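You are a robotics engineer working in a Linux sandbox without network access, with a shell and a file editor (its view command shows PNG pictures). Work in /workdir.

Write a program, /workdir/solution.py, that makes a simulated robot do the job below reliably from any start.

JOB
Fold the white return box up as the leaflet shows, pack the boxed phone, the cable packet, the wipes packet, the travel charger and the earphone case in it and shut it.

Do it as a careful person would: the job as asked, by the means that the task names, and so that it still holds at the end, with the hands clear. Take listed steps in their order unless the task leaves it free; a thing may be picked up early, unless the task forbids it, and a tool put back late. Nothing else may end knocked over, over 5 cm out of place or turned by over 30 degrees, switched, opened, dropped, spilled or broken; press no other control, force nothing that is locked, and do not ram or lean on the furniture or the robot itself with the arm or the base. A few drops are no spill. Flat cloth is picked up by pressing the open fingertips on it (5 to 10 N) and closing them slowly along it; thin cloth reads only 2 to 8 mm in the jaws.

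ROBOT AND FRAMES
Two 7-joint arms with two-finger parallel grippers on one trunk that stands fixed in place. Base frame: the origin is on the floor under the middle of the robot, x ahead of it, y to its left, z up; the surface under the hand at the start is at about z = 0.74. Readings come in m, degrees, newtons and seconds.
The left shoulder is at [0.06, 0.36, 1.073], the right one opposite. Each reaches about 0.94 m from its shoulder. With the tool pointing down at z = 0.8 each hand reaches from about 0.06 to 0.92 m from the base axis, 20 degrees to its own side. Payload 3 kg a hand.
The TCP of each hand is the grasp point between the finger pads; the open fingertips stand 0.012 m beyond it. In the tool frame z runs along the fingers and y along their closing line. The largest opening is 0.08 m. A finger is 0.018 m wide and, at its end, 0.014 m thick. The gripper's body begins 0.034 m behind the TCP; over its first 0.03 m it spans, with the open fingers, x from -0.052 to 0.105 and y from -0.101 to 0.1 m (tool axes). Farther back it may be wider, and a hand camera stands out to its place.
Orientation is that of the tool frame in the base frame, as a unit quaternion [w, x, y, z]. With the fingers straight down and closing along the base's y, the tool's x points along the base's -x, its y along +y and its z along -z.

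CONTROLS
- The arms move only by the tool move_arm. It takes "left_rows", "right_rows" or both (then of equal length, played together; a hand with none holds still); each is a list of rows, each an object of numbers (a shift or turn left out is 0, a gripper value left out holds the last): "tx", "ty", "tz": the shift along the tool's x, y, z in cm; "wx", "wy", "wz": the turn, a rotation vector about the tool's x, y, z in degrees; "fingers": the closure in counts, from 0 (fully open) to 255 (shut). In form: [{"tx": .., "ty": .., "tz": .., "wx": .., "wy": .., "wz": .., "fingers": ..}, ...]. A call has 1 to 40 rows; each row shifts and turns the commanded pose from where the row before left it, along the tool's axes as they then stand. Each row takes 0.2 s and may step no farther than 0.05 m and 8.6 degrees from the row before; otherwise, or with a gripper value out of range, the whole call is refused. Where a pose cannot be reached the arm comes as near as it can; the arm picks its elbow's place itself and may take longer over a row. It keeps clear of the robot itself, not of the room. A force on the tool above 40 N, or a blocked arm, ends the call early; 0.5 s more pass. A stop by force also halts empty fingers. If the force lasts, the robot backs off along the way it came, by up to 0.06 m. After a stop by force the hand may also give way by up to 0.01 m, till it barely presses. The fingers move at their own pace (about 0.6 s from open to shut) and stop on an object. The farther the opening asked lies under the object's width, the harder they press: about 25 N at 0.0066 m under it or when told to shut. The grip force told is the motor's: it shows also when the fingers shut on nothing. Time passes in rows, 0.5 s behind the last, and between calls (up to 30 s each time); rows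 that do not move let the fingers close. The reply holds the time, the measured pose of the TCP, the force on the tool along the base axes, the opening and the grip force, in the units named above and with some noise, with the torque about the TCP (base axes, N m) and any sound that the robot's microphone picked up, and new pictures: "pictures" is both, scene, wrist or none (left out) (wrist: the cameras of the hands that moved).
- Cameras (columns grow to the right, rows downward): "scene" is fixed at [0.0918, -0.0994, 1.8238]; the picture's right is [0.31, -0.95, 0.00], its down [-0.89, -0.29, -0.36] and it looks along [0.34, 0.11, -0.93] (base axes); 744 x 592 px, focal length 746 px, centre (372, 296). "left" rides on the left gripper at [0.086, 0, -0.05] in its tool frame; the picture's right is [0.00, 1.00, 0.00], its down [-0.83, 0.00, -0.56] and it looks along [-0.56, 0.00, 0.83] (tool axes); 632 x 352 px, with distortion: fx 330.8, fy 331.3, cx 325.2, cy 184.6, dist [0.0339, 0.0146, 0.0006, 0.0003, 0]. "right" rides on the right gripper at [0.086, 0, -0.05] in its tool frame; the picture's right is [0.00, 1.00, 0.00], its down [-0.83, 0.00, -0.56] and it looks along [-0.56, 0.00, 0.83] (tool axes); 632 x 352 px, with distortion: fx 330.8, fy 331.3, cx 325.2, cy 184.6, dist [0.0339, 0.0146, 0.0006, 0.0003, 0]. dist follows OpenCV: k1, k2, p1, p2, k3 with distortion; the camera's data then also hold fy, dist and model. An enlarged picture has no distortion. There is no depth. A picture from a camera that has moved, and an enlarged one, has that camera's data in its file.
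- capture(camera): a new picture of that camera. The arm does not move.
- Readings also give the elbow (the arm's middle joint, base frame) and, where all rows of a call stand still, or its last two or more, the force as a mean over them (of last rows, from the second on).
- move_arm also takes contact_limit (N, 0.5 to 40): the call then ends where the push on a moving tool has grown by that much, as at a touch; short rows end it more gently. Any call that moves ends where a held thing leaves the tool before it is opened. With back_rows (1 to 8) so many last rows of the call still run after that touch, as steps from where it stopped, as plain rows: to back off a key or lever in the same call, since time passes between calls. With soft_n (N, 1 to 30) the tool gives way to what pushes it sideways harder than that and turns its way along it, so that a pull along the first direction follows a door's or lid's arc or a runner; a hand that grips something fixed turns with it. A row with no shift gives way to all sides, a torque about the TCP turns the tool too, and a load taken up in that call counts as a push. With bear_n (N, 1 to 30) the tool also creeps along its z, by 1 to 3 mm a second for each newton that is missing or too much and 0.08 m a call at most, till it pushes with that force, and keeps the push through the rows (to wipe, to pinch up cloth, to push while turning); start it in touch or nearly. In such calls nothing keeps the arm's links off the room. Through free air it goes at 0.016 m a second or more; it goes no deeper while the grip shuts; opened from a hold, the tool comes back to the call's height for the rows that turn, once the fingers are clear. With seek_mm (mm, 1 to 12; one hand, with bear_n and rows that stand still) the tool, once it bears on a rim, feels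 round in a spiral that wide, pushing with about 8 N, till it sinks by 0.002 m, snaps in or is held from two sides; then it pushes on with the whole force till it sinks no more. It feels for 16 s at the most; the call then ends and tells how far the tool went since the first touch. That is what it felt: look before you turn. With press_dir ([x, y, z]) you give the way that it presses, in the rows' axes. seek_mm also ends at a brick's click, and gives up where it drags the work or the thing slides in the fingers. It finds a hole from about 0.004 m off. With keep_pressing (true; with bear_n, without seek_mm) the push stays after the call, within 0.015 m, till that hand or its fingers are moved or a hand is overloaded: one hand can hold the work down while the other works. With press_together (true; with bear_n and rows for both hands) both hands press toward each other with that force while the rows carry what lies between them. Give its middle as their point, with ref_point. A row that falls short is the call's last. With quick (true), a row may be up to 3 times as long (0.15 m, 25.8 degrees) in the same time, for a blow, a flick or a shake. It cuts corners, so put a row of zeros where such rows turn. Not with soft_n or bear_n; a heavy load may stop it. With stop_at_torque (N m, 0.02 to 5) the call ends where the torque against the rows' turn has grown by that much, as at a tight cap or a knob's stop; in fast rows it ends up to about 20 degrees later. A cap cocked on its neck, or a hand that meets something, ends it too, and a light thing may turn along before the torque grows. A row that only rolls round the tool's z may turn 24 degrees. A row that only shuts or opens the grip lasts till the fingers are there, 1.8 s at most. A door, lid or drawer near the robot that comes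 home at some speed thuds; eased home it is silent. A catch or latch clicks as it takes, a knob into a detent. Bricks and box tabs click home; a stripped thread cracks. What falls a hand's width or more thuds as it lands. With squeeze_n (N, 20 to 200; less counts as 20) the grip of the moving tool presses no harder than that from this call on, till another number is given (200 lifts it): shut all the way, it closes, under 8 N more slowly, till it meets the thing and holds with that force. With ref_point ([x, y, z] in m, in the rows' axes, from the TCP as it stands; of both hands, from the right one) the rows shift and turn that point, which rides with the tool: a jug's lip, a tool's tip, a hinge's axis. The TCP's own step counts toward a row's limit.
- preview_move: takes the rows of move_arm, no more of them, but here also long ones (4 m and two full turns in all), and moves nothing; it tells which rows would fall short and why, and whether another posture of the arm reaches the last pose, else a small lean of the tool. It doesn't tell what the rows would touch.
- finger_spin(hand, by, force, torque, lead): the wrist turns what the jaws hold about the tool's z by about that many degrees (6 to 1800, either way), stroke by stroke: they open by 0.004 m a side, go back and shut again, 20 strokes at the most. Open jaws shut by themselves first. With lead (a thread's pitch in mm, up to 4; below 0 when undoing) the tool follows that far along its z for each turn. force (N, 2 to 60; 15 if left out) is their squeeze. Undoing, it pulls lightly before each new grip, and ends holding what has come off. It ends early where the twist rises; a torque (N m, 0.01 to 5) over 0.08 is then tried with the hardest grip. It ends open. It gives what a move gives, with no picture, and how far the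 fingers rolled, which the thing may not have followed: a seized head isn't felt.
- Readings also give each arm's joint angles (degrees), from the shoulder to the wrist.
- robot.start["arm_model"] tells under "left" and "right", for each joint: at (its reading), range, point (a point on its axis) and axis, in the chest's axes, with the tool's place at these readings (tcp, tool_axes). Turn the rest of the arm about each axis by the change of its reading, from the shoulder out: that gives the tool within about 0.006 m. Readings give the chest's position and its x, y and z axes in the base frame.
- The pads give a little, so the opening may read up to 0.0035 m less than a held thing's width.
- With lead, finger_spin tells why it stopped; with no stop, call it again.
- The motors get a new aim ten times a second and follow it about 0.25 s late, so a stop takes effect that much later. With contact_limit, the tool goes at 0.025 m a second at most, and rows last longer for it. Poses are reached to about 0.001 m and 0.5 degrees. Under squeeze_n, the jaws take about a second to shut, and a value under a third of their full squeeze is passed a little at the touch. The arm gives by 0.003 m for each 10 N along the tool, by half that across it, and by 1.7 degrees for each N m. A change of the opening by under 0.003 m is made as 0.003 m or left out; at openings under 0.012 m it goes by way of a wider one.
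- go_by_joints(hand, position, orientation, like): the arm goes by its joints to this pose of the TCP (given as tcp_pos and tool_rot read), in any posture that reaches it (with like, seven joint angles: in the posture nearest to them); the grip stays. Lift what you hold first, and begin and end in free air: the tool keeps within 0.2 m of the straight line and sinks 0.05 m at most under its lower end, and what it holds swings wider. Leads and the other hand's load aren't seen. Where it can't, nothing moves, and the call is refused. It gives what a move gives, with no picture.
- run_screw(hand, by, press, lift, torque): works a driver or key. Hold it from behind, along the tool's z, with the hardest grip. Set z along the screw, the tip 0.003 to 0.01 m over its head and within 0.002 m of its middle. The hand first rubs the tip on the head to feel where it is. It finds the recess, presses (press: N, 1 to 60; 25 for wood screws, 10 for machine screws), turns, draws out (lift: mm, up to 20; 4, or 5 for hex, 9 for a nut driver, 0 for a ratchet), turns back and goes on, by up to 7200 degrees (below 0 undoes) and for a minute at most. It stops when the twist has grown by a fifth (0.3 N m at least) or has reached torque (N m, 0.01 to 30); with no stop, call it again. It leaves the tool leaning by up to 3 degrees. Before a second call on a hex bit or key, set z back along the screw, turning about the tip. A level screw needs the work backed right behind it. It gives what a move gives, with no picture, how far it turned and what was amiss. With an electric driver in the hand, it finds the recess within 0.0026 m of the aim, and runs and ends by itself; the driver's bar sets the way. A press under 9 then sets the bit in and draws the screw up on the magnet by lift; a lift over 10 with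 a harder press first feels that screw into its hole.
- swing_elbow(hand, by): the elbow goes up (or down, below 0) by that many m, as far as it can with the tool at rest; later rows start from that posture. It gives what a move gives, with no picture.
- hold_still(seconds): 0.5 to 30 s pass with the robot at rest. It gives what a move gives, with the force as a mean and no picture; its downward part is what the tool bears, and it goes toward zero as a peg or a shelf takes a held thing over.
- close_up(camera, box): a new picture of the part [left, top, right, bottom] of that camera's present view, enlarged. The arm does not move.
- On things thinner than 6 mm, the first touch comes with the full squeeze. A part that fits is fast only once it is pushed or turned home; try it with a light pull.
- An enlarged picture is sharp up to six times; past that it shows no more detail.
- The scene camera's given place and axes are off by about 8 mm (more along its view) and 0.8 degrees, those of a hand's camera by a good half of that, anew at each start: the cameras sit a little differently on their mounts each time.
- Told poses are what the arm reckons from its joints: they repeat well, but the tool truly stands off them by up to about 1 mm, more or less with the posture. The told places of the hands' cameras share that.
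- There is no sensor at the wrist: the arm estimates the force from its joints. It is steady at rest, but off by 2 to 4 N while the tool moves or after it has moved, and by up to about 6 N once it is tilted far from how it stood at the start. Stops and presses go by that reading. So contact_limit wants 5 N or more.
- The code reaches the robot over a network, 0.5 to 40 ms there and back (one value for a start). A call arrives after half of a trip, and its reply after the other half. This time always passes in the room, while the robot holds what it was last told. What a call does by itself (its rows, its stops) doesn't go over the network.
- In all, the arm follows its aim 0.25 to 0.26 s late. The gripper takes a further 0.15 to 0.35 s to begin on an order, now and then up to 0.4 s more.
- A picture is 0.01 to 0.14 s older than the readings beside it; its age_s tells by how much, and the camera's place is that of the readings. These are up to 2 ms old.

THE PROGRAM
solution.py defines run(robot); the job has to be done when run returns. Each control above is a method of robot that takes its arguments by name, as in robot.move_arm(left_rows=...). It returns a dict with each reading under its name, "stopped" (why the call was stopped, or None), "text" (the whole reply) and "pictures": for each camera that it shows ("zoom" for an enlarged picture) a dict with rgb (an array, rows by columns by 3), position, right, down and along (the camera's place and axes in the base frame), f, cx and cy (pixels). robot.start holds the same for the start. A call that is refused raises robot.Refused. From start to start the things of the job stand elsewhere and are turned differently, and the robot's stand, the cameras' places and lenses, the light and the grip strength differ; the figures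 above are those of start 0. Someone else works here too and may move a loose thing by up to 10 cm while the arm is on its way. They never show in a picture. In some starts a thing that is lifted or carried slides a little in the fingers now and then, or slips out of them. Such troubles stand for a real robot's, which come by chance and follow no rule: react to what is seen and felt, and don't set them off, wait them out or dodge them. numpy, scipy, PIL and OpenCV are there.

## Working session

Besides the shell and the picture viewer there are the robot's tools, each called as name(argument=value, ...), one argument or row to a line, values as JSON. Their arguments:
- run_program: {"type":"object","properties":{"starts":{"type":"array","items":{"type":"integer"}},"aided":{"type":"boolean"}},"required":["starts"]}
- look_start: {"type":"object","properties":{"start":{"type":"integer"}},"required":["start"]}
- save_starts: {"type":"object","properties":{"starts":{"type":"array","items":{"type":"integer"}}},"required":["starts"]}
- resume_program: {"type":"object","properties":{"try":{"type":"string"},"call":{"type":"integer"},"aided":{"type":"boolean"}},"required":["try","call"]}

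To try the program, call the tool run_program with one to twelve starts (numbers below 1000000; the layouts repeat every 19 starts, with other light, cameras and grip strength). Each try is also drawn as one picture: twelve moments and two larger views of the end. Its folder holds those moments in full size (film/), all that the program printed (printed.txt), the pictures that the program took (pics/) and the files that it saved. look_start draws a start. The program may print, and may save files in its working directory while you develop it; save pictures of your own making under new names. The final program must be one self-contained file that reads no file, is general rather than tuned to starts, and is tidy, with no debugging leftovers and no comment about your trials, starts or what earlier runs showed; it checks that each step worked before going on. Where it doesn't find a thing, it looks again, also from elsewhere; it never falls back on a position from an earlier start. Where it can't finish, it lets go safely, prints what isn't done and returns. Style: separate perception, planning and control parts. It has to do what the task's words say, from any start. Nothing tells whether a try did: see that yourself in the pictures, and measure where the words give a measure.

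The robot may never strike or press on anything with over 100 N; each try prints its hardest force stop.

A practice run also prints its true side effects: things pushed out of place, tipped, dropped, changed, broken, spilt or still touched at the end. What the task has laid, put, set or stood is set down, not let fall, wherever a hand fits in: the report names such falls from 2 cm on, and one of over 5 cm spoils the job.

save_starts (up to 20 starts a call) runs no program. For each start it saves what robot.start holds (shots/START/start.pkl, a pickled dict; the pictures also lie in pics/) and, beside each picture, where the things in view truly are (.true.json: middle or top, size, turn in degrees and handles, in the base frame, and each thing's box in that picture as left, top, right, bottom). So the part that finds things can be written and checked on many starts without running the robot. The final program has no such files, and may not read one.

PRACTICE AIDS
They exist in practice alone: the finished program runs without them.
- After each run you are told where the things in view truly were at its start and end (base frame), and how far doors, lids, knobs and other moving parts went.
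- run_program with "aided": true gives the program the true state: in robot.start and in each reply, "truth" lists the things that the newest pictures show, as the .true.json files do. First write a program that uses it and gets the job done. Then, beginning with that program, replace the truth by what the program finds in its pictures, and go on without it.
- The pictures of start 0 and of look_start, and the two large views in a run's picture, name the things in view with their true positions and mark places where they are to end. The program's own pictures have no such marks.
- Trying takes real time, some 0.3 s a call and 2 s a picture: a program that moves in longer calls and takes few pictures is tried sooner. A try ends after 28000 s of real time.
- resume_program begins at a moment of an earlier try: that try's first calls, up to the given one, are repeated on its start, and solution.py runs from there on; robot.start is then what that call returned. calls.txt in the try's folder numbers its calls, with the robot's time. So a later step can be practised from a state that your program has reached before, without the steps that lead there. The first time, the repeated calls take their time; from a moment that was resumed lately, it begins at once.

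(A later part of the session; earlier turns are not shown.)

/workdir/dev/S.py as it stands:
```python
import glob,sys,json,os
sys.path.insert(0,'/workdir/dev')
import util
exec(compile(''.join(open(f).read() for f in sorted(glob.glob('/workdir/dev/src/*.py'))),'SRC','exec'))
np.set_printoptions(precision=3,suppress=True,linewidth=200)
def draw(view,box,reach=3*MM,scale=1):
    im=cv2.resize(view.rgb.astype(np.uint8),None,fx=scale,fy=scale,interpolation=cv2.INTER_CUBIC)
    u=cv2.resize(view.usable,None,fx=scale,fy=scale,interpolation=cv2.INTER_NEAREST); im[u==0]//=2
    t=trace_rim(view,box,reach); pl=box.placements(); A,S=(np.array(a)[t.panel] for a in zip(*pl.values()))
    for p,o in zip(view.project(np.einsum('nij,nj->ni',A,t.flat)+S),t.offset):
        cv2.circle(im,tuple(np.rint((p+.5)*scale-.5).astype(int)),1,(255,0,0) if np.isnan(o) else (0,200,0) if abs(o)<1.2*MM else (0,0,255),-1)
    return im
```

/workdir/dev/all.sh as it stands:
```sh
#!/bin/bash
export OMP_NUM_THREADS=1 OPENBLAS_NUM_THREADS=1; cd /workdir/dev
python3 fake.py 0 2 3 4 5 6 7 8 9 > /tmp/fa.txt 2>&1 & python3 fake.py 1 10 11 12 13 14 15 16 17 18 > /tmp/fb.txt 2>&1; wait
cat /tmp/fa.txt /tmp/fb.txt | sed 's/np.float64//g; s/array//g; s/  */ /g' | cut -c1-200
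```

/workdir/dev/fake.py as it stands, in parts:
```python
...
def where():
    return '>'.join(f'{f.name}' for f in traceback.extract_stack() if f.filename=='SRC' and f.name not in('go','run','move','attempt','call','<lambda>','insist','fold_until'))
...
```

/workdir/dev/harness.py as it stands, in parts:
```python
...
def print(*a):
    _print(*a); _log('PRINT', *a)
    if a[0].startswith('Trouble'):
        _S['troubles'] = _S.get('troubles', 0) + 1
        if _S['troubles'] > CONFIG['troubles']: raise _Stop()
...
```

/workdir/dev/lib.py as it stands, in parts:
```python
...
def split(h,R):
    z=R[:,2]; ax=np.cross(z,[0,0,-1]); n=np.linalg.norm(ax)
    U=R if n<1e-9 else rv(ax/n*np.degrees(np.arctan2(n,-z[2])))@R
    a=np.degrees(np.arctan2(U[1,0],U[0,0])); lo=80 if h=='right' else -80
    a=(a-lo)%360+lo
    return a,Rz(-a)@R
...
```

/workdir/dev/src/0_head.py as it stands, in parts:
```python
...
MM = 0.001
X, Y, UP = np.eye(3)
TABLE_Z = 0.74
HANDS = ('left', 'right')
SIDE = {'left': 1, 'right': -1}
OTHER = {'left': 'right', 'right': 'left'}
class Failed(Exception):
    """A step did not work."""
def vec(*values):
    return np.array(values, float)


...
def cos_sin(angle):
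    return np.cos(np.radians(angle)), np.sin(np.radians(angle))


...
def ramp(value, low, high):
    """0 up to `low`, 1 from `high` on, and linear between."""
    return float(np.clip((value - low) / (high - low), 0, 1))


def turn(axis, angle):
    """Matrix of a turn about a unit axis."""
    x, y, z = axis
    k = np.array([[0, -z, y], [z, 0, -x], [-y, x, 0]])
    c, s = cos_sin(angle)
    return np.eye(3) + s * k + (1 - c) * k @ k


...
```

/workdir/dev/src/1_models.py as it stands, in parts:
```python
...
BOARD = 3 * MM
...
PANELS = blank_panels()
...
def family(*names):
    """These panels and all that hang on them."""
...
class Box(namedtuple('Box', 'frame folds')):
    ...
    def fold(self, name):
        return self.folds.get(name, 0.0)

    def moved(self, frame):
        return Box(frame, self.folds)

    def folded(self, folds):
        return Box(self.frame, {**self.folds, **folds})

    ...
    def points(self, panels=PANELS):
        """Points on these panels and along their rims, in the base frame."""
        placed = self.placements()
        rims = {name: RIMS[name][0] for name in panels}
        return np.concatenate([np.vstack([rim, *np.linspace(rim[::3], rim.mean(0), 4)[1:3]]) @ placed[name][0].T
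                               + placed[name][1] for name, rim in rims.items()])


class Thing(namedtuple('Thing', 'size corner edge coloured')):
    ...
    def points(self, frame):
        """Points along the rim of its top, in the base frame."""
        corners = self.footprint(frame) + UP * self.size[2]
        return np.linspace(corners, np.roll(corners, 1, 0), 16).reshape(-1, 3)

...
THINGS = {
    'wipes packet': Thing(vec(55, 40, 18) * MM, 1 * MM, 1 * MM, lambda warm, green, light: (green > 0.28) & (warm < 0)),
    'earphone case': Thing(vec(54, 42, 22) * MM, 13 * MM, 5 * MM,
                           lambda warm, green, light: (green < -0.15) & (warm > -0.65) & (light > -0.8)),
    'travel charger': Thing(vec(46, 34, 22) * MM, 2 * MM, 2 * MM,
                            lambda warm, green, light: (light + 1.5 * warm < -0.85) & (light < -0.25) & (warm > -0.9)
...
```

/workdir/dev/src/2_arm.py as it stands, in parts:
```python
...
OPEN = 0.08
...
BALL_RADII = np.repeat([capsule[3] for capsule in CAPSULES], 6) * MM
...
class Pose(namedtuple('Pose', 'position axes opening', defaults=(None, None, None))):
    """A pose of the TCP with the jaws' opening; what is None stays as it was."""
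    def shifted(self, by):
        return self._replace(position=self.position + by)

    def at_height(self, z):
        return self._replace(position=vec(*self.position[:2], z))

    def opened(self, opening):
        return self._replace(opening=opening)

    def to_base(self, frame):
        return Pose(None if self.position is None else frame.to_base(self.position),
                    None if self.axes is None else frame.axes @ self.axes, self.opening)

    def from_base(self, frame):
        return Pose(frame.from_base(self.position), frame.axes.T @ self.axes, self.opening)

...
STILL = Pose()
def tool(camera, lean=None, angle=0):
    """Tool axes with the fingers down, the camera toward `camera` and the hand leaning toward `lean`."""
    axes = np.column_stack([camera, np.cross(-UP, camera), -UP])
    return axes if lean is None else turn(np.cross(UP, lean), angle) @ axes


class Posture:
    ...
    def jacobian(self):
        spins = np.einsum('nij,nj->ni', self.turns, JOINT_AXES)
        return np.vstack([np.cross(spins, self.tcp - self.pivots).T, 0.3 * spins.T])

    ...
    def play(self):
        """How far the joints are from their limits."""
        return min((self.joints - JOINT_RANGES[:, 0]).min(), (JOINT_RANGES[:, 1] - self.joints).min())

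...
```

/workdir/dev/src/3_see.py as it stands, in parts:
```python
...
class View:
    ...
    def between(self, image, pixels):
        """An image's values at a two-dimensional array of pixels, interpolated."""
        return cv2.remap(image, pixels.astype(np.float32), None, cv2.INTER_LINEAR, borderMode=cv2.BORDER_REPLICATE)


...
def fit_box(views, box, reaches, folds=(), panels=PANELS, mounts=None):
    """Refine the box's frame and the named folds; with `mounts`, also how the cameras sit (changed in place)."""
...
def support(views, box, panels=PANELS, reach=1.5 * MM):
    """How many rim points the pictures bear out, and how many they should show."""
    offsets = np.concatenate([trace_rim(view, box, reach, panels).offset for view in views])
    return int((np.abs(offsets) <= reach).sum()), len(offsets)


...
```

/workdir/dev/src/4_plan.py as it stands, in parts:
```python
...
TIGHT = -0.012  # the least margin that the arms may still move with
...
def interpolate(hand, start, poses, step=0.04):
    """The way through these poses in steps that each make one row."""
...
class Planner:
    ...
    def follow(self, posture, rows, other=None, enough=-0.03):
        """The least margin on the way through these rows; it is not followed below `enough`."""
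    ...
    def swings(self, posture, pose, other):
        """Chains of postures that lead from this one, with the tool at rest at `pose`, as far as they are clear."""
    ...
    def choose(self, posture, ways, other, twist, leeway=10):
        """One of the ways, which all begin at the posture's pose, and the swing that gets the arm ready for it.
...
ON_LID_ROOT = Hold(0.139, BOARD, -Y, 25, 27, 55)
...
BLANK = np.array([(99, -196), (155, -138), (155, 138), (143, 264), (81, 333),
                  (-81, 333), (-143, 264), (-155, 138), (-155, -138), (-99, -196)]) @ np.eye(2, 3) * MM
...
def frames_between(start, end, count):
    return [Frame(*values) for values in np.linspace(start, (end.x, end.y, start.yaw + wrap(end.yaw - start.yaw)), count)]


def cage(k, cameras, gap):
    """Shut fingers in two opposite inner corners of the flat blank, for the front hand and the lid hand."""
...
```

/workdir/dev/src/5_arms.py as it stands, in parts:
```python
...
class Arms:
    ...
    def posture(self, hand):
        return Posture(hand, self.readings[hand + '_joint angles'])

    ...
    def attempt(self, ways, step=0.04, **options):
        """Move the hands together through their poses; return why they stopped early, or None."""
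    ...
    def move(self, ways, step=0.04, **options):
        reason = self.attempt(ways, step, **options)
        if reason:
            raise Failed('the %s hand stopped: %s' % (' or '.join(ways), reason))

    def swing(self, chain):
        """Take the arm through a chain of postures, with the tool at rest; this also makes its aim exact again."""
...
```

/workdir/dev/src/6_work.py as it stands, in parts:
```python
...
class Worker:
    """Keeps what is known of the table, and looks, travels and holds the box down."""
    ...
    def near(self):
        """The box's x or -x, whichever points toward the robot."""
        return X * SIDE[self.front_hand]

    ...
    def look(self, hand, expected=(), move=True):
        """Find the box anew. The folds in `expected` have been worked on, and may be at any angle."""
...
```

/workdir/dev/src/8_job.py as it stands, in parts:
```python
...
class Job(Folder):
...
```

```bash
cd /workdir/dev; cat > ed.py <<'E'
#!/usr/bin/env python3
"""patch src from stdin (kept in /tmp/p.txt; 'ed.py again' re-reads it).  @@ file-prefix / <<<< old ==== new >>>>   ;  old may be 'A....B' on three lines: from A up to (not including) B"""
import sys,glob,re
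t=open('/tmp/p.txt').read() if sys.argv[1:] else sys.stdin.read(); open('/tmp/p.txt','w').write(t); S={}
for part in re.split(r'^@@ ',t,flags=re.M)[1:]:
    f,body=part.split('\n',1); f=(glob.glob(f'/workdir/dev/src/{f}*.py') or [f'/workdir/dev/{f}'])[0]; s=S.get(f) or open(f).read()
    for old,new in re.findall(r'^<<<<\n(.*?)^====\n(.*?)^>>>>$',body,flags=re.M|re.S):
        if '\n....\n' in old:
            a,b=old.split('\n....\n'); b=b[:-1]; assert s.count(a)==1,(f,a,s.count(a)); i=s.index(a); j=len(s) if b=='EOF' else s.index(b,i+len(a)); s=s[:i]+new+s[j:]
        else:
            if old not in s: old,new=old[:-1],new[:-1]
            assert s.count(old)==1,(f,old[:70],s.count(old)); s=s.replace(old,new)
    S[f]=s
for f,s in S.items(): compile(s,f,'exec')
for f,s in S.items(): open(f,'w').write(s)
E
chmod +x ed.py
./ed.py <<'EOP'
@@ 4
<<<<
    def contact(angle, arm):
        c, s = cos_sin(angle)
====
    def contact(angle):
        c, s = cos_sin(angle)
        arm = 0.051 - 0.007 * ramp(angle, 0, 100)  # sliding toward the hinge keeps the ear's foot off the board
>>>>
<<<<
contact(angle, 0.036 + 0.008 * ramp(angle, 0, 60))
====
contact(angle)
>>>>
<<<<
contact(top, 0.044)
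====
contact(top)
>>>>
<<<<
    def detours(
....


# =====
====
    def hub(self, hand):
        """A pose on the hand's own side in which the arm has room to swing and the wrist to turn."""
        return Pose(vec(min(0.52, self.room.leaflet.x - 0.2), SIDE[hand] * 0.26, TABLE_Z + 0.17), tool(SIDE[hand] * Y))

    def routes(self, hand, start, end, obstacles):
        """Ways for the empty hand: straight, round the leaflet's foot, and by the hub."""
        x, hub = min(start.position[0], end.position[0], self.room.leaflet.x - 0.16), self.hub(hand).position
        detours = [[], [pose.shifted(X * (x - pose.position[0])) for pose in (start, end)],
                   [pose._replace(position=hub) for pose in (start, end)]]
        return [[start, *skim(hand, [start, *detour, end], obstacles), end] for detour in detours]
>>>>
<<<<
Choice = namedtuple(
====
def clear_height(place, obstacles, radius=0.15, under=0.055):
    """How high the TCP must be at a place for the hand, and all that hangs `under` it within `radius`, to be clear."""
    distance = np.linalg.norm(obstacles[:, :2] - place[:2], axis=1)
    return max(obstacles[distance < radius, 2].max(initial=TABLE_Z + 0.005) + under,
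               obstacles[distance < 0.125, 2].max(initial=TABLE_Z) - 0.02)


def skim(hand, way_points, obstacles, step=0.04, **load):
    """Poses along a way, raised where they would not be clear of the obstacles."""
    rows = way_points[:1] + interpolate(hand, way_points[0], way_points[1:], step)
    heights = [max(row.position[2], clear_height(row.position, obstacles, **load)) for row in rows]
    heights = [max(h - step * max(0, abs(i - j) - 1) for j, h in enumerate(heights)) for i in range(len(rows))]
    return [row.at_height(height).opened(None) for row, height in zip(rows, heights)]


Choice = namedtuple(
>>>>
<<<<
    rows = way_points[:1] + interpolate(grip.hand, way_points[0], way_points[1:], 0.025)
....


def carry_ways(
====
    radius = np.linalg.norm(thing.size[:2]) / 2 + np.linalg.norm(grip.pose.position[:2]) + 0.015
    return skim(grip.hand, [pose.at_height(TABLE_Z) for pose in way_points], obstacles, 0.025,
                radius=radius, under=grip.pose.position[2] + 0.012)
>>>>
@@ 3
<<<<
def scan_fold(
....
def search_box(
====
def scan_folds(views, box, names, panels):
    """The box with these folds at the angles which the pictures of these panels bear out best."""
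    def score(guess):
        found, due = support(views, guess, panels, 2.5 * MM)
        return found - 0.3 * (due - found)

    angles = np.arange(-12, 125, 2 if names == ['front'] else 4) if len(names) == 1 else np.arange(-4, 97, 2)
    for spread in (13, 180) if len(names) > 1 else (180,):
        grid = itertools.product(*(angles[np.abs(angles - box.fold(name)) <= spread] for name in names))
        best = max((box.folded(dict(zip(names, values))) for values in grid), key=score)
        found, due = support(views, best, panels, 2.5 * MM)
        if found > max(20, 0.55 * due):
            break
    return best


>>>>
<<<<
def locate_box(
....
    for far in (False, True):
====
def locate_box(views, box, unsure=()):
    """The box near where it was, or None. The `unsure` folds may be at any angle, the others a little off."""
    sure = set(PANELS) - family(*unsure)
    loose = [name for name in box.folds if name not in (*unsure, 'top')]
    groups = [['back', 'lid']] * ('back' in unsure) + [[name] for name in unsure if name not in ('back', 'lid')]
>>>>
<<<<
        for name, (low, high) in ranges.items():
....
        found, due = support(views, guess)
====
        for i, names in enumerate(groups):
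            guess = scan_folds(views, guess, names, family(*names) - family(*sum(groups[i + 1:], [])))
        guess = fit_box(views, guess, (3 * MM, 2 * MM), [*unsure, *loose])
>>>>
@@ 6
<<<<
    def free_height(
....
    def approach(
====
    def floor_under(self, frame):
        """How high a thing at this frame lies over the table."""
        x, y, _ = self.box.frame.from_base(frame.origin)
        return BOARD if abs(x) < 0.1 and abs(y) < 0.08 else 0.0

    def obstacles(self, apart=None):
        """Points on the box and on the things, but for one."""
        things = [THINGS[name].points(frame) + UP * self.floor_under(frame)
                  for name, frame in self.things.items() if name != apart]
        return np.concatenate([self.box.points(set(PANELS) - {'floor'}), *things])

    def rise(self, hand):
        """Take the hand straight up until it is clear of what is near."""
        aim, now = self.arms.aims[hand], self.arms.pose(hand)
        height = clear_height(now.position, self.obstacles())
        if aim.position[2] < height - 5 * MM:
            self.arms.move({hand: [Pose(now.position + UP * 2 * MM), Pose(now.position).at_height(height)]})

    def get_ready(self, hand, ways, twist, least, leeway=10):
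        """Swing the elbow so that the arm keeps the `least` margin along one of these ways; return that way, or None."""
        choice = self.planner.choose(self.arms.posture(hand), ways, self.arms.posture(OTHER[hand]), twist, leeway)
        if choice.margin < least:
            return None
        self.arms.swing(choice.swing)
        return choice.poses

    def fly(self, hand, poses, twist, least):
        """Go to the first of these poses, in a posture that suits them all if there is one; tell whether it went."""
        routes = self.planner.routes(hand, self.arms.aims[hand], poses[0], self.obstacles())
        for onward, margin in ((poses[1:], 0), ([], least)):
            way = self.get_ready(hand, [route + onward for route in routes], min(twist, 25), margin, 25)
            if way:
                self.arms.move({hand: way[1:len(way) - len(onward)]})
                return True
        return False

    def travel(self, hand, poses, twist=0):
        """Go through free air to above the first of these poses, and into a posture that suits them all."""
        height = max(clear_height(poses[0].position, self.obstacles()), poses[0].position[2])
        poses = [poses[0].at_height(height), *poses]
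        self.rise(hand)
        for least in (-4 * MM, TIGHT):
            if self.fly(hand, poses, twist, least) and self.get_ready(hand, [poses], twist, least):
                return
            if least > TIGHT:
                self.fly(hand, [self.planner.hub(hand)], 0, TIGHT)
        raise Failed('the %s arm has no room there' % hand)

>>>>
<<<<
    def watch(
....
    # ---- looking
====
    def watch(self, hand):
        """Go to where the hand's camera sees the box from the hand's own side, or a raised lid from the near side."""
        place, camera = (-0.13 * Y, -Y) if hand == self.front_hand else (0.28 * Y, Y)
        if hand == self.lid_hand and self.box.fold('back') > 8:
            place, camera = 0.17 * Y + 0.05 * self.near, self.near
        height = max(0.16, self.box.points()[:, 2].max() - TABLE_Z + 0.06)
        self.approach(hand, [Pose(place + UP * height, tool(camera), OPEN)])

    def let_go(self):
        """Open both hands and take them up, clear of everything."""
        self.forget_hold()
        for hand in HANDS:
            opening = self.arms.pose(hand).opening
            self.arms.attempt({hand: [STILL.opened(min(OPEN, opening + 0.012))]})
            self.rise(hand)

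>>>>
<<<<
        ranges = {name: (-12, 124) for name in expected}
        loose = [name for name, angle in guess.folds.items() if name != 'top']
====
        springy = ['back', 'lid'] * ('back' in guess.folds and not guess.fold('tip'))
        unsure = list(dict.fromkeys([*expected, *springy]))
>>>>
<<<<
locate_box(views, guess, ranges, loose)
====
locate_box(views, guess, unsure)
>>>>
<<<<
            if np.linalg.norm(self.box.frame.origin - frame.origin) < 8 * MM:
                self.held = spot
====
            if np.linalg.norm(self.box.frame.origin - frame.origin) > 8 * MM:
                self.let_go()
                self.watch(worker)
>>>>
<<<<
            raise Failed('the hand does not bear on the box')
====
            raise Failed('the hand does not bear on the box')
        self.held = spot
        if spot is ON_LID_ROOT and 'back' in self.box.folds:
            self.box = self.box.folded({'tip': self.box.fold('back') + 1, 'back': 0, 'lid': 1})

    def forget_hold(self):
        """Once the hand is off, a tray that has reared up drops back and raises the lid instead."""
        self.held = None
        if self.box.fold('tip'):
            self.box = self.box.folded({'back': self.box.fold('tip'), 'lid': 8, 'tip': 0})
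>>>>
<<<<
            self.held = None
            self.watch(hand)
====
            lid_was_down = self.box.fold('tip')
            self.forget_hold()
            if lid_was_down:
                self.watch(self.lid_hand)
            self.watch(hand)
>>>>
@@ 7
<<<<
self.box.folded({'top': 85, 'inner': 95})
====
self.box.folded({'top': 82, 'inner': 98, ('side', 1): 88, ('side', -1): 88})
>>>>
<<<<
            self.box = self.box.folded({'lid': 0})
            self.look(hand, {'back': 36})
====
            self.box = self.box.folded({'back': 24, 'lid': 10})
            self.look(hand)
>>>>
@@ 8
<<<<
    def floor_under(
....
    def carry_way(
====
>>>>
<<<<
for hand in hands], self.box, {})
====
for hand in hands], self.box)
>>>>
<<<<
        for k, *cameras in itertools.product((1, -1), (-Y, self.near), (Y, self.near)):
====
        pushing = 1 if frames[0].from_base(frames[-1].to_base(0.281 * Y))[0] > 0 else -1
        for k, *cameras in itertools.product((pushing, -pushing), (-Y, self.near), (Y, self.near)):
>>>>
<<<<
        def poses(gap, heights, frames):
....
        for hand in hands:
            self.watch
====
        def slide(gap, height, frames, step):
            self.arms.move({hand: [pose.shifted(UP * height).to_base(frame) for frame in frames]
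                            for hand, pose in zip(hands, cage(k, cameras, gap))}, step)

        for gap, height, step in ((6, 60, 15), (6, 5, 15), (6, 0, 1.5), (0, 0, 2)):
            slide(gap * MM, height * MM, [self.box.frame], step * MM)
        reach = np.abs(target.to_base(BLANK) - self.box.frame.to_base(BLANK)).max()
        slide(0, 0, frames_between(self.box.frame, target, 3 + int(reach / 0.008)), 0.01)
        self.box = self.box.moved(target)
        slide(4 * MM, 0, [target], 0.01)
        slide(4 * MM, 0.1, [target], 0.04)
>>>>
@@ fake.py
<<<<
G.locate_box=lambda v,b,r,l=():b
====
G.locate_box=lambda v,b,r=():b
>>>>
@@ harness.py
<<<<
def _(real, views, box, ranges, *a, **k):
====
def _(real, views, box, ranges=(), *a, **k):
>>>>
EOP
grep -n "free_height\|detours(" src/*.py; timeout 550 ./all.sh
```

```text
START 0 [ 0.286 -0.57 0.47 ] [0.67 0.06 0. ] box [0.46 0.03] 163.0 work [ 0.418 0.035 180. ]
 park wipes packet right [ 0.6 -0.19 23. ] -> [ 0.65 -0.28 23. ] lean 0
 park cable packet right [ 0.34 0.26 105. ] -> [ 0.45 -0.42 105. ] lean 0
 69 place_blank>shift_blank>slide {'left play': 2.247}
 70 place_blank>shift_blank>watch>approach>travel>fly>get_ready>swing {'left play': 1.729}
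 71 place_blank>shift_blank>watch>approach>travel>fly>get_ready>swing {'left play': 1.729}
 72 place_blank>shift_blank>watch>approach>travel>fly {'left play': 1.931}
 FAILED fold the front ears in ('Trouble folding the ear: the left arm has no room there.', 'fold_ears') 
 end t=202 calls=133 pics=31 cpu=9
START 2 [ 0.386 -0.582 0.526] [0.84 0.03 7. ] box [ 0.57 -0.01] 4.0 work [ 0.572 -0.035 0. ]
 park wipes packet right [ 0.61 -0.27 -14. ] -> [ 0.61 -0.31 -14. ] lean 0
 FAILED fold the lid's wings and flap ('Trouble folding the wing: the right arm has no room there.', 'fold_lid_rims>lift') 
 end t=439 calls=285 pics=48 cpu=9
START 3 [ 0.402 -0.594 0.41 ] [0.88 0.01 2. ] box [0.66 0.03] -175.0 work [ 0.588 0.035 -180. ]
 park travel charger right [ 0.5 -0.3 -125. ] -> [ 0.58 -0.4 -125. ] lean 0
 park cable packet left [ 0.44 0.12 137. ] -> [ 0.62 0.34 137. ] lean 0
 FAILED fold the lid's wings and flap ('Trouble folding the wing: the left arm has no room there.', 'fold_lid_rims>lift') 
 end t=444 calls=293 pics=50 cpu=9
START 4 [ 0.322 -0.57 0.448] [ 0.72 0.08 -6. ] box [ 0.53 -0.01] -171.0 work [ 0.454 0.035 -180. ]
 park earphone case right [ 0.42 -0.36 107. ] -> [ 0.38 -0.4 107. ] lean 0
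 park boxed phone left [ 0.47 0.27 -12. ] -> [ 0.52 0.32 -12. ] lean 0
 137 fold_ears>action>approach>travel>fly {'left play': 3.357}
 FAILED fold the lid's wings and flap ('Trouble folding the wing: the left arm has no room there.', 'fold_lid_rims>lift') 
 end t=464 calls=301 pics=50 cpu=11
START 5 [ 0.458 -0.602 0.522] [ 0.95 -0.07 2. ] box [ 0.61 -0.05] 20.0 work [ 0.59 -0.035 0. ]
 FAILED fold the lid's wings and flap ('Trouble folding the wing: the right arm has no room there.', 'fold_lid_rims>lift') 
 end t=409 calls=266 pics=46 cpu=8
START 6 [ 0.394 -0.59 0.346] [ 0.84 -0.05 -8. ] box [ 0.57 -0.01] -168.0 work [ 0.58 0.035 -180. ]
 FAILED lay the flat box between the hands ('Trouble making room: there is no way to move the boxed phone.', 'place_blank>shift_blank>make_room') 
 end t=45 calls=33 pics=16 cpu=1
START 7 [ 0.386 -0.682 0.426] [ 0.84 -0.01 -5. ] box [ 0.62 -0.1 ] 163.0 work [ 0.572 0.035 180. ]
 park cable packet left [ 0.71 0.26 173. ] -> [ 0.65 0.31 173. ] lean 0
 park boxed phone right [ 0.52 0.27 -48. ] -> [ 0.71 -0.53 -48. ] lean 0
 FAILED fold the lid's wings and flap ('Trouble folding the wing: the left arm has no room there.', 'fold_lid_rims>lift') 
 end t=463 calls=295 pics=50 cpu=10
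START 8 [ 0.278 -0.57 0.498] [ 0.76 -0.09 -1. ] box [ 0.5 -0.01] 177.0 work [ 0.521 0.035 180. ]
 park cable packet left [ 0.37 0.25 -161. ] -> [ 0.36 0.28 -161. ] lean 0
 54 place_blank>shift_blank>slide {'right play': -26.92}
 55 place_blank>shift_blank>slide {'right play': -78.968}
 56 place_blank>shift_blank>slide {'right play': -80.5}
 57 place_blank>shift_blank>slide {'right play': -80.357}
 58 place_blank>shift_blank>slide {'right play': -79.568}
 59 place_blank>shift_blank>slide {'right play': -75.0}
 60 place_blank>shift_blank>slide {'right play': -62.935}
 63 place_blank>shift_blank>watch>approach>travel>fly {'right play': -28.375}
 64 place_blank>shift_blank>watch>approach>travel>fly>get_ready>swing {'right play': -28.375}
 65 place_blank>shift_blank>watch>approach>travel>fly>get_ready>swing {'right play': -23.407}
 66 place_blank>shift_blank>watch>approach>travel>fly>get_ready>swing {'right play': -11.106}
 67 place_blank>shift_blank>watch>approach>travel>fly>get_ready>swing {'right play': -28.88}
 68 place_blank>shift_blank>watch>approach>travel>fly {'right play': -28.504}
 69 place_blank>shift_blank>watch>approach>travel>fly {'right play': -28.926}
 FAILED lay the flat box between the hands ('Trouble moving the flat box: the right arm has no room there.', 'place_blank') 
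 end t=96 calls=69 pics=20 cpu=3
START 9 [ 0.278 -0.67 0.45 ] [ 0.75 -0.15 4. ] box [ 0.5 -0.01] -157.0 work [ 0.503 0.035 -180. ]
 park cable packet left [ 0.72 0.13 174. ] -> [ 0.64 0.3 174. ] lean 0
 FAILED fold the lid's wings and flap ('Trouble folding the wing: the left arm has no room there.', 'fold_lid_rims>lift') 
 end t=431 calls=281 pics=48 cpu=9
START 1 [ 0.33 -0.68 0.454] [ 0.8 -0.05 0. ] box [ 0.53 -0.16] -173.0 work [ 0.531 0.035 -180. ]
 park cable packet left [ 0.66 0.11 -147. ] -> [ 0.49 0.35 -147. ] lean 0
 park boxed phone left [ 0.62 0.26 107. ] -> [ 0.67 0.35 107. ] lean 0
 FAILED fold the lid's wings and flap ('Trouble folding the wing: the left arm has no room there.', 'fold_lid_rims>lift') 
 end t=450 calls=294 pics=50 cpu=9
START 10 [ 0.386 -0.582 0.526] [0.85 0.01 0. ] box [0.55 0. ] 167.0 work [ 0.572 0.035 180. ]
 park travel charger left [ 0.76 -0.11 34. ] -> [ 0.61 0.33 34. ] lean 15
 50 place_blank>shift_blank>travel>fly {'right wall': -0.013}
 FAILED fold the lid's wings and flap ('Trouble folding the wing: the left arm has no room there.', 'fold_lid_rims>lift') 
 end t=445 calls=288 pics=48 cpu=10
START 11 [ 0.438 -0.686 0.422] [ 0.88 -0.18 -3. ] box [ 0.62 -0.08] -176.0 work [ 0.609 0.035 -180. ]
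 park cable packet left [ 0.65 0.29 -129. ] -> [ 0.64 0.32 -129. ] lean 0
 park boxed phone left [ 0.53 0.26 130. ] -> [ 0.8 0.26 130. ] lean 0
 FAILED fold the lid's wings and flap ('Trouble folding the wing: the left arm has no room there.', 'fold_lid_rims>lift') 
 end t=428 calls=285 pics=50 cpu=9
START 12 [ 0.282 -0.57 0.394] [ 0.74 -0.13 -8. ] box [ 0.52 -0.16] 159.0 work [ 0.507 0.035 180. ]
 park cable packet left [ 0.63 0.16 -21. ] -> [ 0.62 0.3 -21. ] lean 0
 park boxed phone left [ 0.39 0.22 -41. ] -> [ 0.78 0.22 -41. ] lean 0
 FAILED lay the flat box between the hands ('Trouble moving the flat box: the right arm has no room there.', 'place_blank') 
 end t=98 calls=64 pics=19 cpu=6
START 13 [ 0.338 -0.682 0.426] [ 0.77 -0.03 -7. ] box [ 0.56 -0.04] 166.0 work [ 0.521 0.035 180. ]
 park cable packet left [ 0.64 0.2 -168. ] -> [ 0.64 0.31 -168. ] lean 0
 53 place_blank>shift_blank>slide {'right play': -27.8}
 54 place_blank>shift_blank>slide {'right play': -78.641}
 55 place_blank>shift_blank>slide {'right play': -80.182}
 56 place_blank>shift_blank>slide {'right play': -79.939}
 57 place_blank>shift_blank>slide {'right play': -78.807}
 58 place_blank>shift_blank>slide {'right play': -70.592}
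 59 place_blank>shift_blank>slide {'right play': -59.454}
 62 place_blank>shift_blank>watch>approach>travel>fly {'right play': -27.997}
 63 place_blank>shift_blank>watch>approach>travel>fly>get_ready>swing {'right play': -27.997}
 64 place_blank>shift_blank>watch>approach>travel>fly>get_ready>swing {'right play': -12.857, 'right wall': -0.016}
 65 place_blank>shift_blank>watch>approach>travel>fly>get_ready>swing {'right play': -21.956, 'right wall': -0.016}
 66 place_blank>shift_blank>watch>approach>travel>fly {'right play': -21.744, 'right wall': -0.002}
 67 place_blank>shift_blank>watch>approach>travel>fly {'right play': -21.994, 'right wall': -0.002}
 FAILED lay the flat box between the hands ('Trouble moving the flat box: the right arm has no room there.', 'place_blank') 
 end t=96 calls=67 pics=20 cpu=3
START 14 [ 0.298 -0.57 0.494] [ 0.75 -0.04 -4. ] box [ 0.55 -0.05] 170.0 work [ 0.502 0.035 180. ]
 park cable packet left [ 0.58 0.28 -122. ] -> [ 0.58 0.34 -122. ] lean 0
 121 fold_ears>action {'left play': -13.419}
 122 fold_ears>action {'left play': -13.419}
 124 fold_ears>action {'left play': -13.419}
 125 fold_ears>action {'left play': -13.237}
 126 fold_ears>action>look>watch>approach>travel>rise {'left play': -15.083}
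 127 fold_ears>action>look>watch>approach>travel>fly>get_ready>swing {'left play': -15.083}
 128 fold_ears>action>look>watch>approach>travel>fly>get_ready>swing {'left play': -11.879}
 129 fold_ears>action>look>watch>approach>travel>fly {'left play': -14.894}
 130 fold_ears>action>look>watch>approach>travel>fly {'left play': -15.25}
 131 fold_ears>action>look>watch>approach>travel>fly {'left play': -15.249}
 FAILED fold the front ears in ('Trouble folding the ear: the left arm has no room there.', 'fold_ears') 
 end t=198 calls=131 pics=29 cpu=4
START 15 [ 0.334 -0.57 0.478] [ 0.74 0.04 -11. ] box [ 0.5 -0.05] 148.0 work [ 0.466 0.035 180. ]
 park boxed phone left [ 0.42 0.32 82. ] -> [ 0.41 0.36 82. ] lean 0
 FAILED fold the lid's wings and flap ('Trouble folding the wing: the left arm has no room there.', 'fold_lid_rims>lift') 
 end t=455 calls=291 pics=48 cpu=10
START 16 [ 0.394 -0.646 0.478] [ 0.85 -0.03 -8. ] box [ 0.66 -0.03] 167.0 work [ 0.58 0.035 180. ]
 FAILED lay the flat box between the hands ('Trouble making room: the right arm has no room there.', 'place_blank>shift_blank>make_room') 
 end t=46 calls=33 pics=16 cpu=4
START 17 [ 0.374 -0.638 0.482] [ 0.77 -0.15 -4. ] box [0.54 0. ] -176.0 work [ 0.506 0.035 -180. ]
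 park boxed phone left [0.68 0.25 8. ] -> [0.47 0.33 8. ] lean 0
 FAILED fold the lid's wings and flap ('Trouble folding the wing: the left arm has no room there.', 'fold_lid_rims>lift') 
 end t=443 calls=286 pics=48 cpu=9
START 18 [ 0.45 -0.646 0.382] [ 0.9 -0.14 0. ] box [ 0.61 -0.04] 168.0 work [ 0.582 0.035 180. ]
 park boxed phone right [ 0.65 0.28 -143. ] -> [ 0.77 -0.52 -143. ] lean 30
 FAILED fold the lid's wings and flap ('Trouble folding the wing: the left arm has no room there.', 'fold_lid_rims>lift') 
 end t=451 calls=287 pics=48 cpu=10
```

```bash
cd /workdir/dev; ./ed.py <<'EOP'
@@ 6
<<<<
        if hand == self.lid_hand and self.box.fold('back') > 8:
            place, camera = 0.17 * Y + 0.05 * self.near, self.near
====
        slope = self.box.fold('back') + self.box.fold('lid')
        if hand == self.lid_hand and slope > 12:
            place, camera = (0.29 if slope < 45 else 0.16) * Y + 0.04 * self.near, self.near
>>>>
@@ fake.py
<<<<
        if bad: print('  ',s.n,where(),bad)
====
        if bad: print('  ',s.n,where(),bad)
        if os.environ.get('Q') and s.n in range(*eval(os.environ['Q'])): print('     ',s.n,where()[-30:],*[(s.P[h].joints.round(),np.linalg.svd(s.P[h].jacobian())[1][-1].round(3)) for h in HANDS])
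>>>>
EOP
(Q=46,56 UNTIL=lay python3 fake.py 8; Q=117,123 UNTIL="fold the front" python3 fake.py 14) 2>&1 | grep -v "play\|START\|park" | sed 's/np.float64//g; s/array//g; s/  */ /g; s/\.,/,/g' | cut -c1-160
```

```text
 46 >retire>travel>get_ready>swing (([ 5, -30, -0, 137, -0, 73, 5.]), (0.161)) (([ -8, -31, 10, 137, 5, 74, -1.]), (0.159))
 47 e_blank>shift_blank>travel>fly (([ 18, 26, 4, 114, -3, 40, -69.]), (0.136)) (([ -8, -31, 10, 137, 5, 74, -1.]), (0.159))
 48 ank>travel>fly>get_ready>swing (([ 18, 26, 4, 114, -3, 40, -69.]), (0.136)) (([-32, -36, 30, 136, 17, 76, -12.]), (0.153))
 49 ank>travel>fly>get_ready>swing (([ 18, 26, 4, 114, -3, 40, -69.]), (0.136)) (([-68, -58, 51, 133, 41, 91, -34.]), (0.16))
 50 e_blank>shift_blank>travel>fly (([ 18, 26, 4, 114, -3, 40, -69.]), (0.136)) (([ -48, -34, 73, 167, 57, 39, -115.]), (0.091))
 51 t_blank>travel>get_ready>swing (([ 18, 26, 4, 114, -3, 40, -69.]), (0.136)) (([ -39, -25, 61, 169, 45, 32, -107.]), (0.088))
 54 place_blank>shift_blank>slide (([ 18, 33, 4, 113, -4, 34, -69.]), (0.137)) (([-95, -3, 111, 170, 18, 9, -89.]), (0.009))
 55 place_blank>shift_blank>slide (([ 19, 40, 3, 111, -4, 29, -68.]), (0.136)) (([-136, -19, 163, 160, 73, 6, -132.]), (0.032))
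 FAILED lay the flat box between the hands ('Trouble moving the flat box: the right arm has no room there.', 'place_blank') 
 end t=96 calls=69 pics=20 cpu=3
 117 ach>travel>fly>get_ready>swing (([ 69, 8, -44, 140, 10, 34, -73.]), (0.087)) (([ -2, 34, 25, 138, 4, 6, -75.]), (0.098))
 118 ars>action>approach>travel>fly (([ 61, -4, -37, 167, -49, 9, -17.]), (0.043)) (([ -2, 34, 25, 138, 4, 6, -75.]), (0.098))
 119 pproach>travel>get_ready>swing (([ 45, -4, -19, 168, -46, 8, -20.]), (0.038)) (([ -2, 34, 25, 138, 4, 6, -75.]), (0.098))
 120 fold_ears>action (([ 46, 20, -23, 150, -108, -3, 43.]), (0.019)) (([ -2, 34, 25, 138, 4, 6, -75.]), (0.098))
 121 fold_ears>action (([ 78, 54, -54, 117, -115, -46, 74.]), (0.094)) (([ -2, 34, 25, 138, 4, 6, -75.]), (0.098))
 122 fold_ears>action (([ 78, 54, -54, 117, -115, -46, 74.]), (0.094)) (([ -2, 34, 25, 138, 4, 6, -75.]), (0.098))
 FAILED fold the front ears in ('Trouble folding the ear: the left arm has no room there.', 'fold_ears') 
 end t=198 calls=131 pics=29 cpu=4
```

```bash
cd /workdir/dev; ./ed.py <<'EOP'
@@ 2
<<<<
    def balls(self):
====
    def ease(self):
        """How freely the tool can move in its worst direction: 0 where the arm has lost a freedom."""
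        return np.linalg.svd(self.jacobian(), compute_uv=False)[-1]

    def balls(self):
>>>>
@@ 4
<<<<
        margins = [(posture.play() - 8) * 2 * MM, (balls[:, 1] - BALL_RADII).min() - self.room.right - 0.008,
====
        margins = [(posture.play() - 8) * 2 * MM, (posture.ease() - 0.06) * 0.4,
                   (balls[:, 1] - BALL_RADII).min() - self.room.right - 0.008,
>>>>
<<<<
        """The least margin on the way through these rows; it is not followed below `enough`."""
====
        """The least margin on the way through these rows and the last posture; it is not followed below `enough`."""
>>>>
<<<<
                break
        return least
====
                break
        return least, posture
>>>>
<<<<
    def choose(
....
    def room_for(
====
    def choose(self, posture, ways, other, twist, leeway=10, onward=None):
        """One of the ways, which all begin at the posture's pose, and the swing that gets the arm ready for it.

        The first clear choice is taken; swings that end near `twist` come first, and none at all within `leeway`.
        The poses `onward` follow on the way, with another swing between.
        """
        def onward_margin(arrival):
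            margin = next((m for joints, m in tried if np.abs(joints - arrival.joints).max() < 20), None)
            if margin is None:
                margin = self.choose(arrival, [onward], other, arrival.twist).margin
                tried.append((arrival.joints, margin))
            return margin

        rows, tried = [interpolate(posture.hand, poses[0], poses, 0.03) for poses in ways], []
        excuse, best = min(0, self.margin(posture, other) - 2 * MM) * bool(onward), Choice(None, None, -0.03)
        for chain in sorted(self.swings(posture, ways[0][0], other),
                            key=lambda chain: abs(chain[-1].twist - twist) + len(chain) / 2 - leeway * (len(chain) == 1)):
            for poses, steps in zip(ways, rows):
                margin, arrival = self.follow(chain[-1], steps, other, best.margin + MM + excuse)
                margin -= excuse
                if onward and margin > best.margin + MM:
                    margin = min(margin, onward_margin(arrival))
                if margin >= 0:
                    return Choice(poses, chain, 0)
                if margin > best.margin + MM:
                    best = Choice(poses, chain, margin)
        return best

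>>>>
@@ 6
<<<<
    def get_ready(
....
    def approach(
====
    def plan_trip(self, hand, poses, twist):
        """The route to the first of these poses, and the swing before it, that leave most room for them all."""
        routes = self.planner.routes(hand, self.arms.aims[hand], poses[0], self.obstacles())
        return self.planner.choose(self.arms.posture(hand), routes, self.arms.posture(OTHER[hand]), twist, 25, poses)

    def get_ready(self, hand, choice):
        if choice.margin < TIGHT:
            raise Failed('the %s arm has no room there' % hand)
        self.arms.swing(choice.swing)

    def travel(self, hand, poses, twist=0):
        """Go through free air to above the first of these poses, and into a posture that suits them all."""
        def take(trip):
            self.get_ready(hand, trip)
            self.arms.move({hand: trip.poses[1:]})

        height = max(clear_height(poses[0].position, self.obstacles()), poses[0].position[2])
        poses = [poses[0].at_height(height), *poses]
        self.rise(hand)
        trip = self.plan_trip(hand, poses, min(twist, 25))
        if trip.margin < TIGHT:
            take(self.plan_trip(hand, [self.planner.hub(hand)], 0))
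            trip = self.plan_trip(hand, poses, min(twist, 25))
        take(trip)
        self.get_ready(hand, self.planner.choose(self.arms.posture(hand), [poses], self.arms.posture(OTHER[hand]), twist))

>>>>
@@ fake.py
<<<<
    real=Job.put
====
    def get_ready(s,h,c,real=Worker.get_ready):
        if c.margin<-.004: print('   tight %.0f'%(c.margin*1000),h,where()[-60:])
        real(s,h,c)
    job.get_ready=get_ready.__get__(job)
    real=Job.put
>>>>
EOP
timeout 570 ./all.sh | grep -v "^ park"
```

```text
START 0 [ 0.286 -0.57 0.47 ] [0.67 0.06 0. ] box [0.46 0.03] 163.0 work [ 0.418 0.035 180. ]
 tight -30 right place_blank>shift_blank>retire>travel>take
 FAILED lay the flat box between the hands ('Trouble moving the flat box: the right arm has no room there.', 'place_blank') 
 end t=80 calls=58 pics=20 cpu=5
START 2 [ 0.386 -0.582 0.526] [0.84 0.03 7. ] box [ 0.57 -0.01] 4.0 work [ 0.572 -0.035 0. ]
Traceback (most recent call last):
 File "/workdir/dev/fake.py", line 117, in <module>
 for a in sys.argv[1:]: dry(int(a))
 ~~~^^^^^^^^
 File "/workdir/dev/fake.py", line 110, in dry
 t=time.time(); step()
 ~~~~^^
 File "SRC", line 1960, in place_blank
 File "SRC", line 1359, in insist
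 File "SRC", line 1952, in shift_blank
 File "SRC", line 1442, in watch
 File "SRC", line 1429, in approach
 File "SRC", line 1424, in travel
 File "SRC", line 1415, in take
 File "SRC", line 1309, in move
 File "SRC", line 1301, in attempt
 File "SRC", line 1269, in call
 File "/workdir/dev/fake.py", line 63, in move_arm
 if caller('take') and o==0: o=caller('take')['grip'].width
 ~~~~~~~~~~~~~~^^^^^^^^
KeyError: "local variable ''grip'' is not defined"
START 1 [ 0.33 -0.68 0.454] [ 0.8 -0.05 0. ] box [ 0.53 -0.16] -173.0 work [ 0.531 0.035 -180. ]
Traceback (most recent call last):
 File "/workdir/dev/fake.py", line 117, in <module>
 for a in sys.argv[1:]: dry(int(a))
 ~~~^^^^^^^^
 File "/workdir/dev/fake.py", line 110, in dry
 t=time.time(); step()
 ~~~~^^
 File "SRC", line 1960, in place_blank
 File "SRC", line 1359, in insist
 File "SRC", line 1952, in shift_blank
 File "SRC", line 1442, in watch
 File "SRC", line 1429, in approach
 File "SRC", line 1424, in travel
 File "SRC", line 1415, in take
 File "SRC", line 1309, in move
 File "SRC", line 1301, in attempt
 File "SRC", line 1269, in call
 File "/workdir/dev/fake.py", line 63, in move_arm
 if caller('take') and o==0: o=caller('take')['grip'].width
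 ~~~~~~~~~~~~~~^^^^^^^^
KeyError: "local variable ''grip'' is not defined"
```

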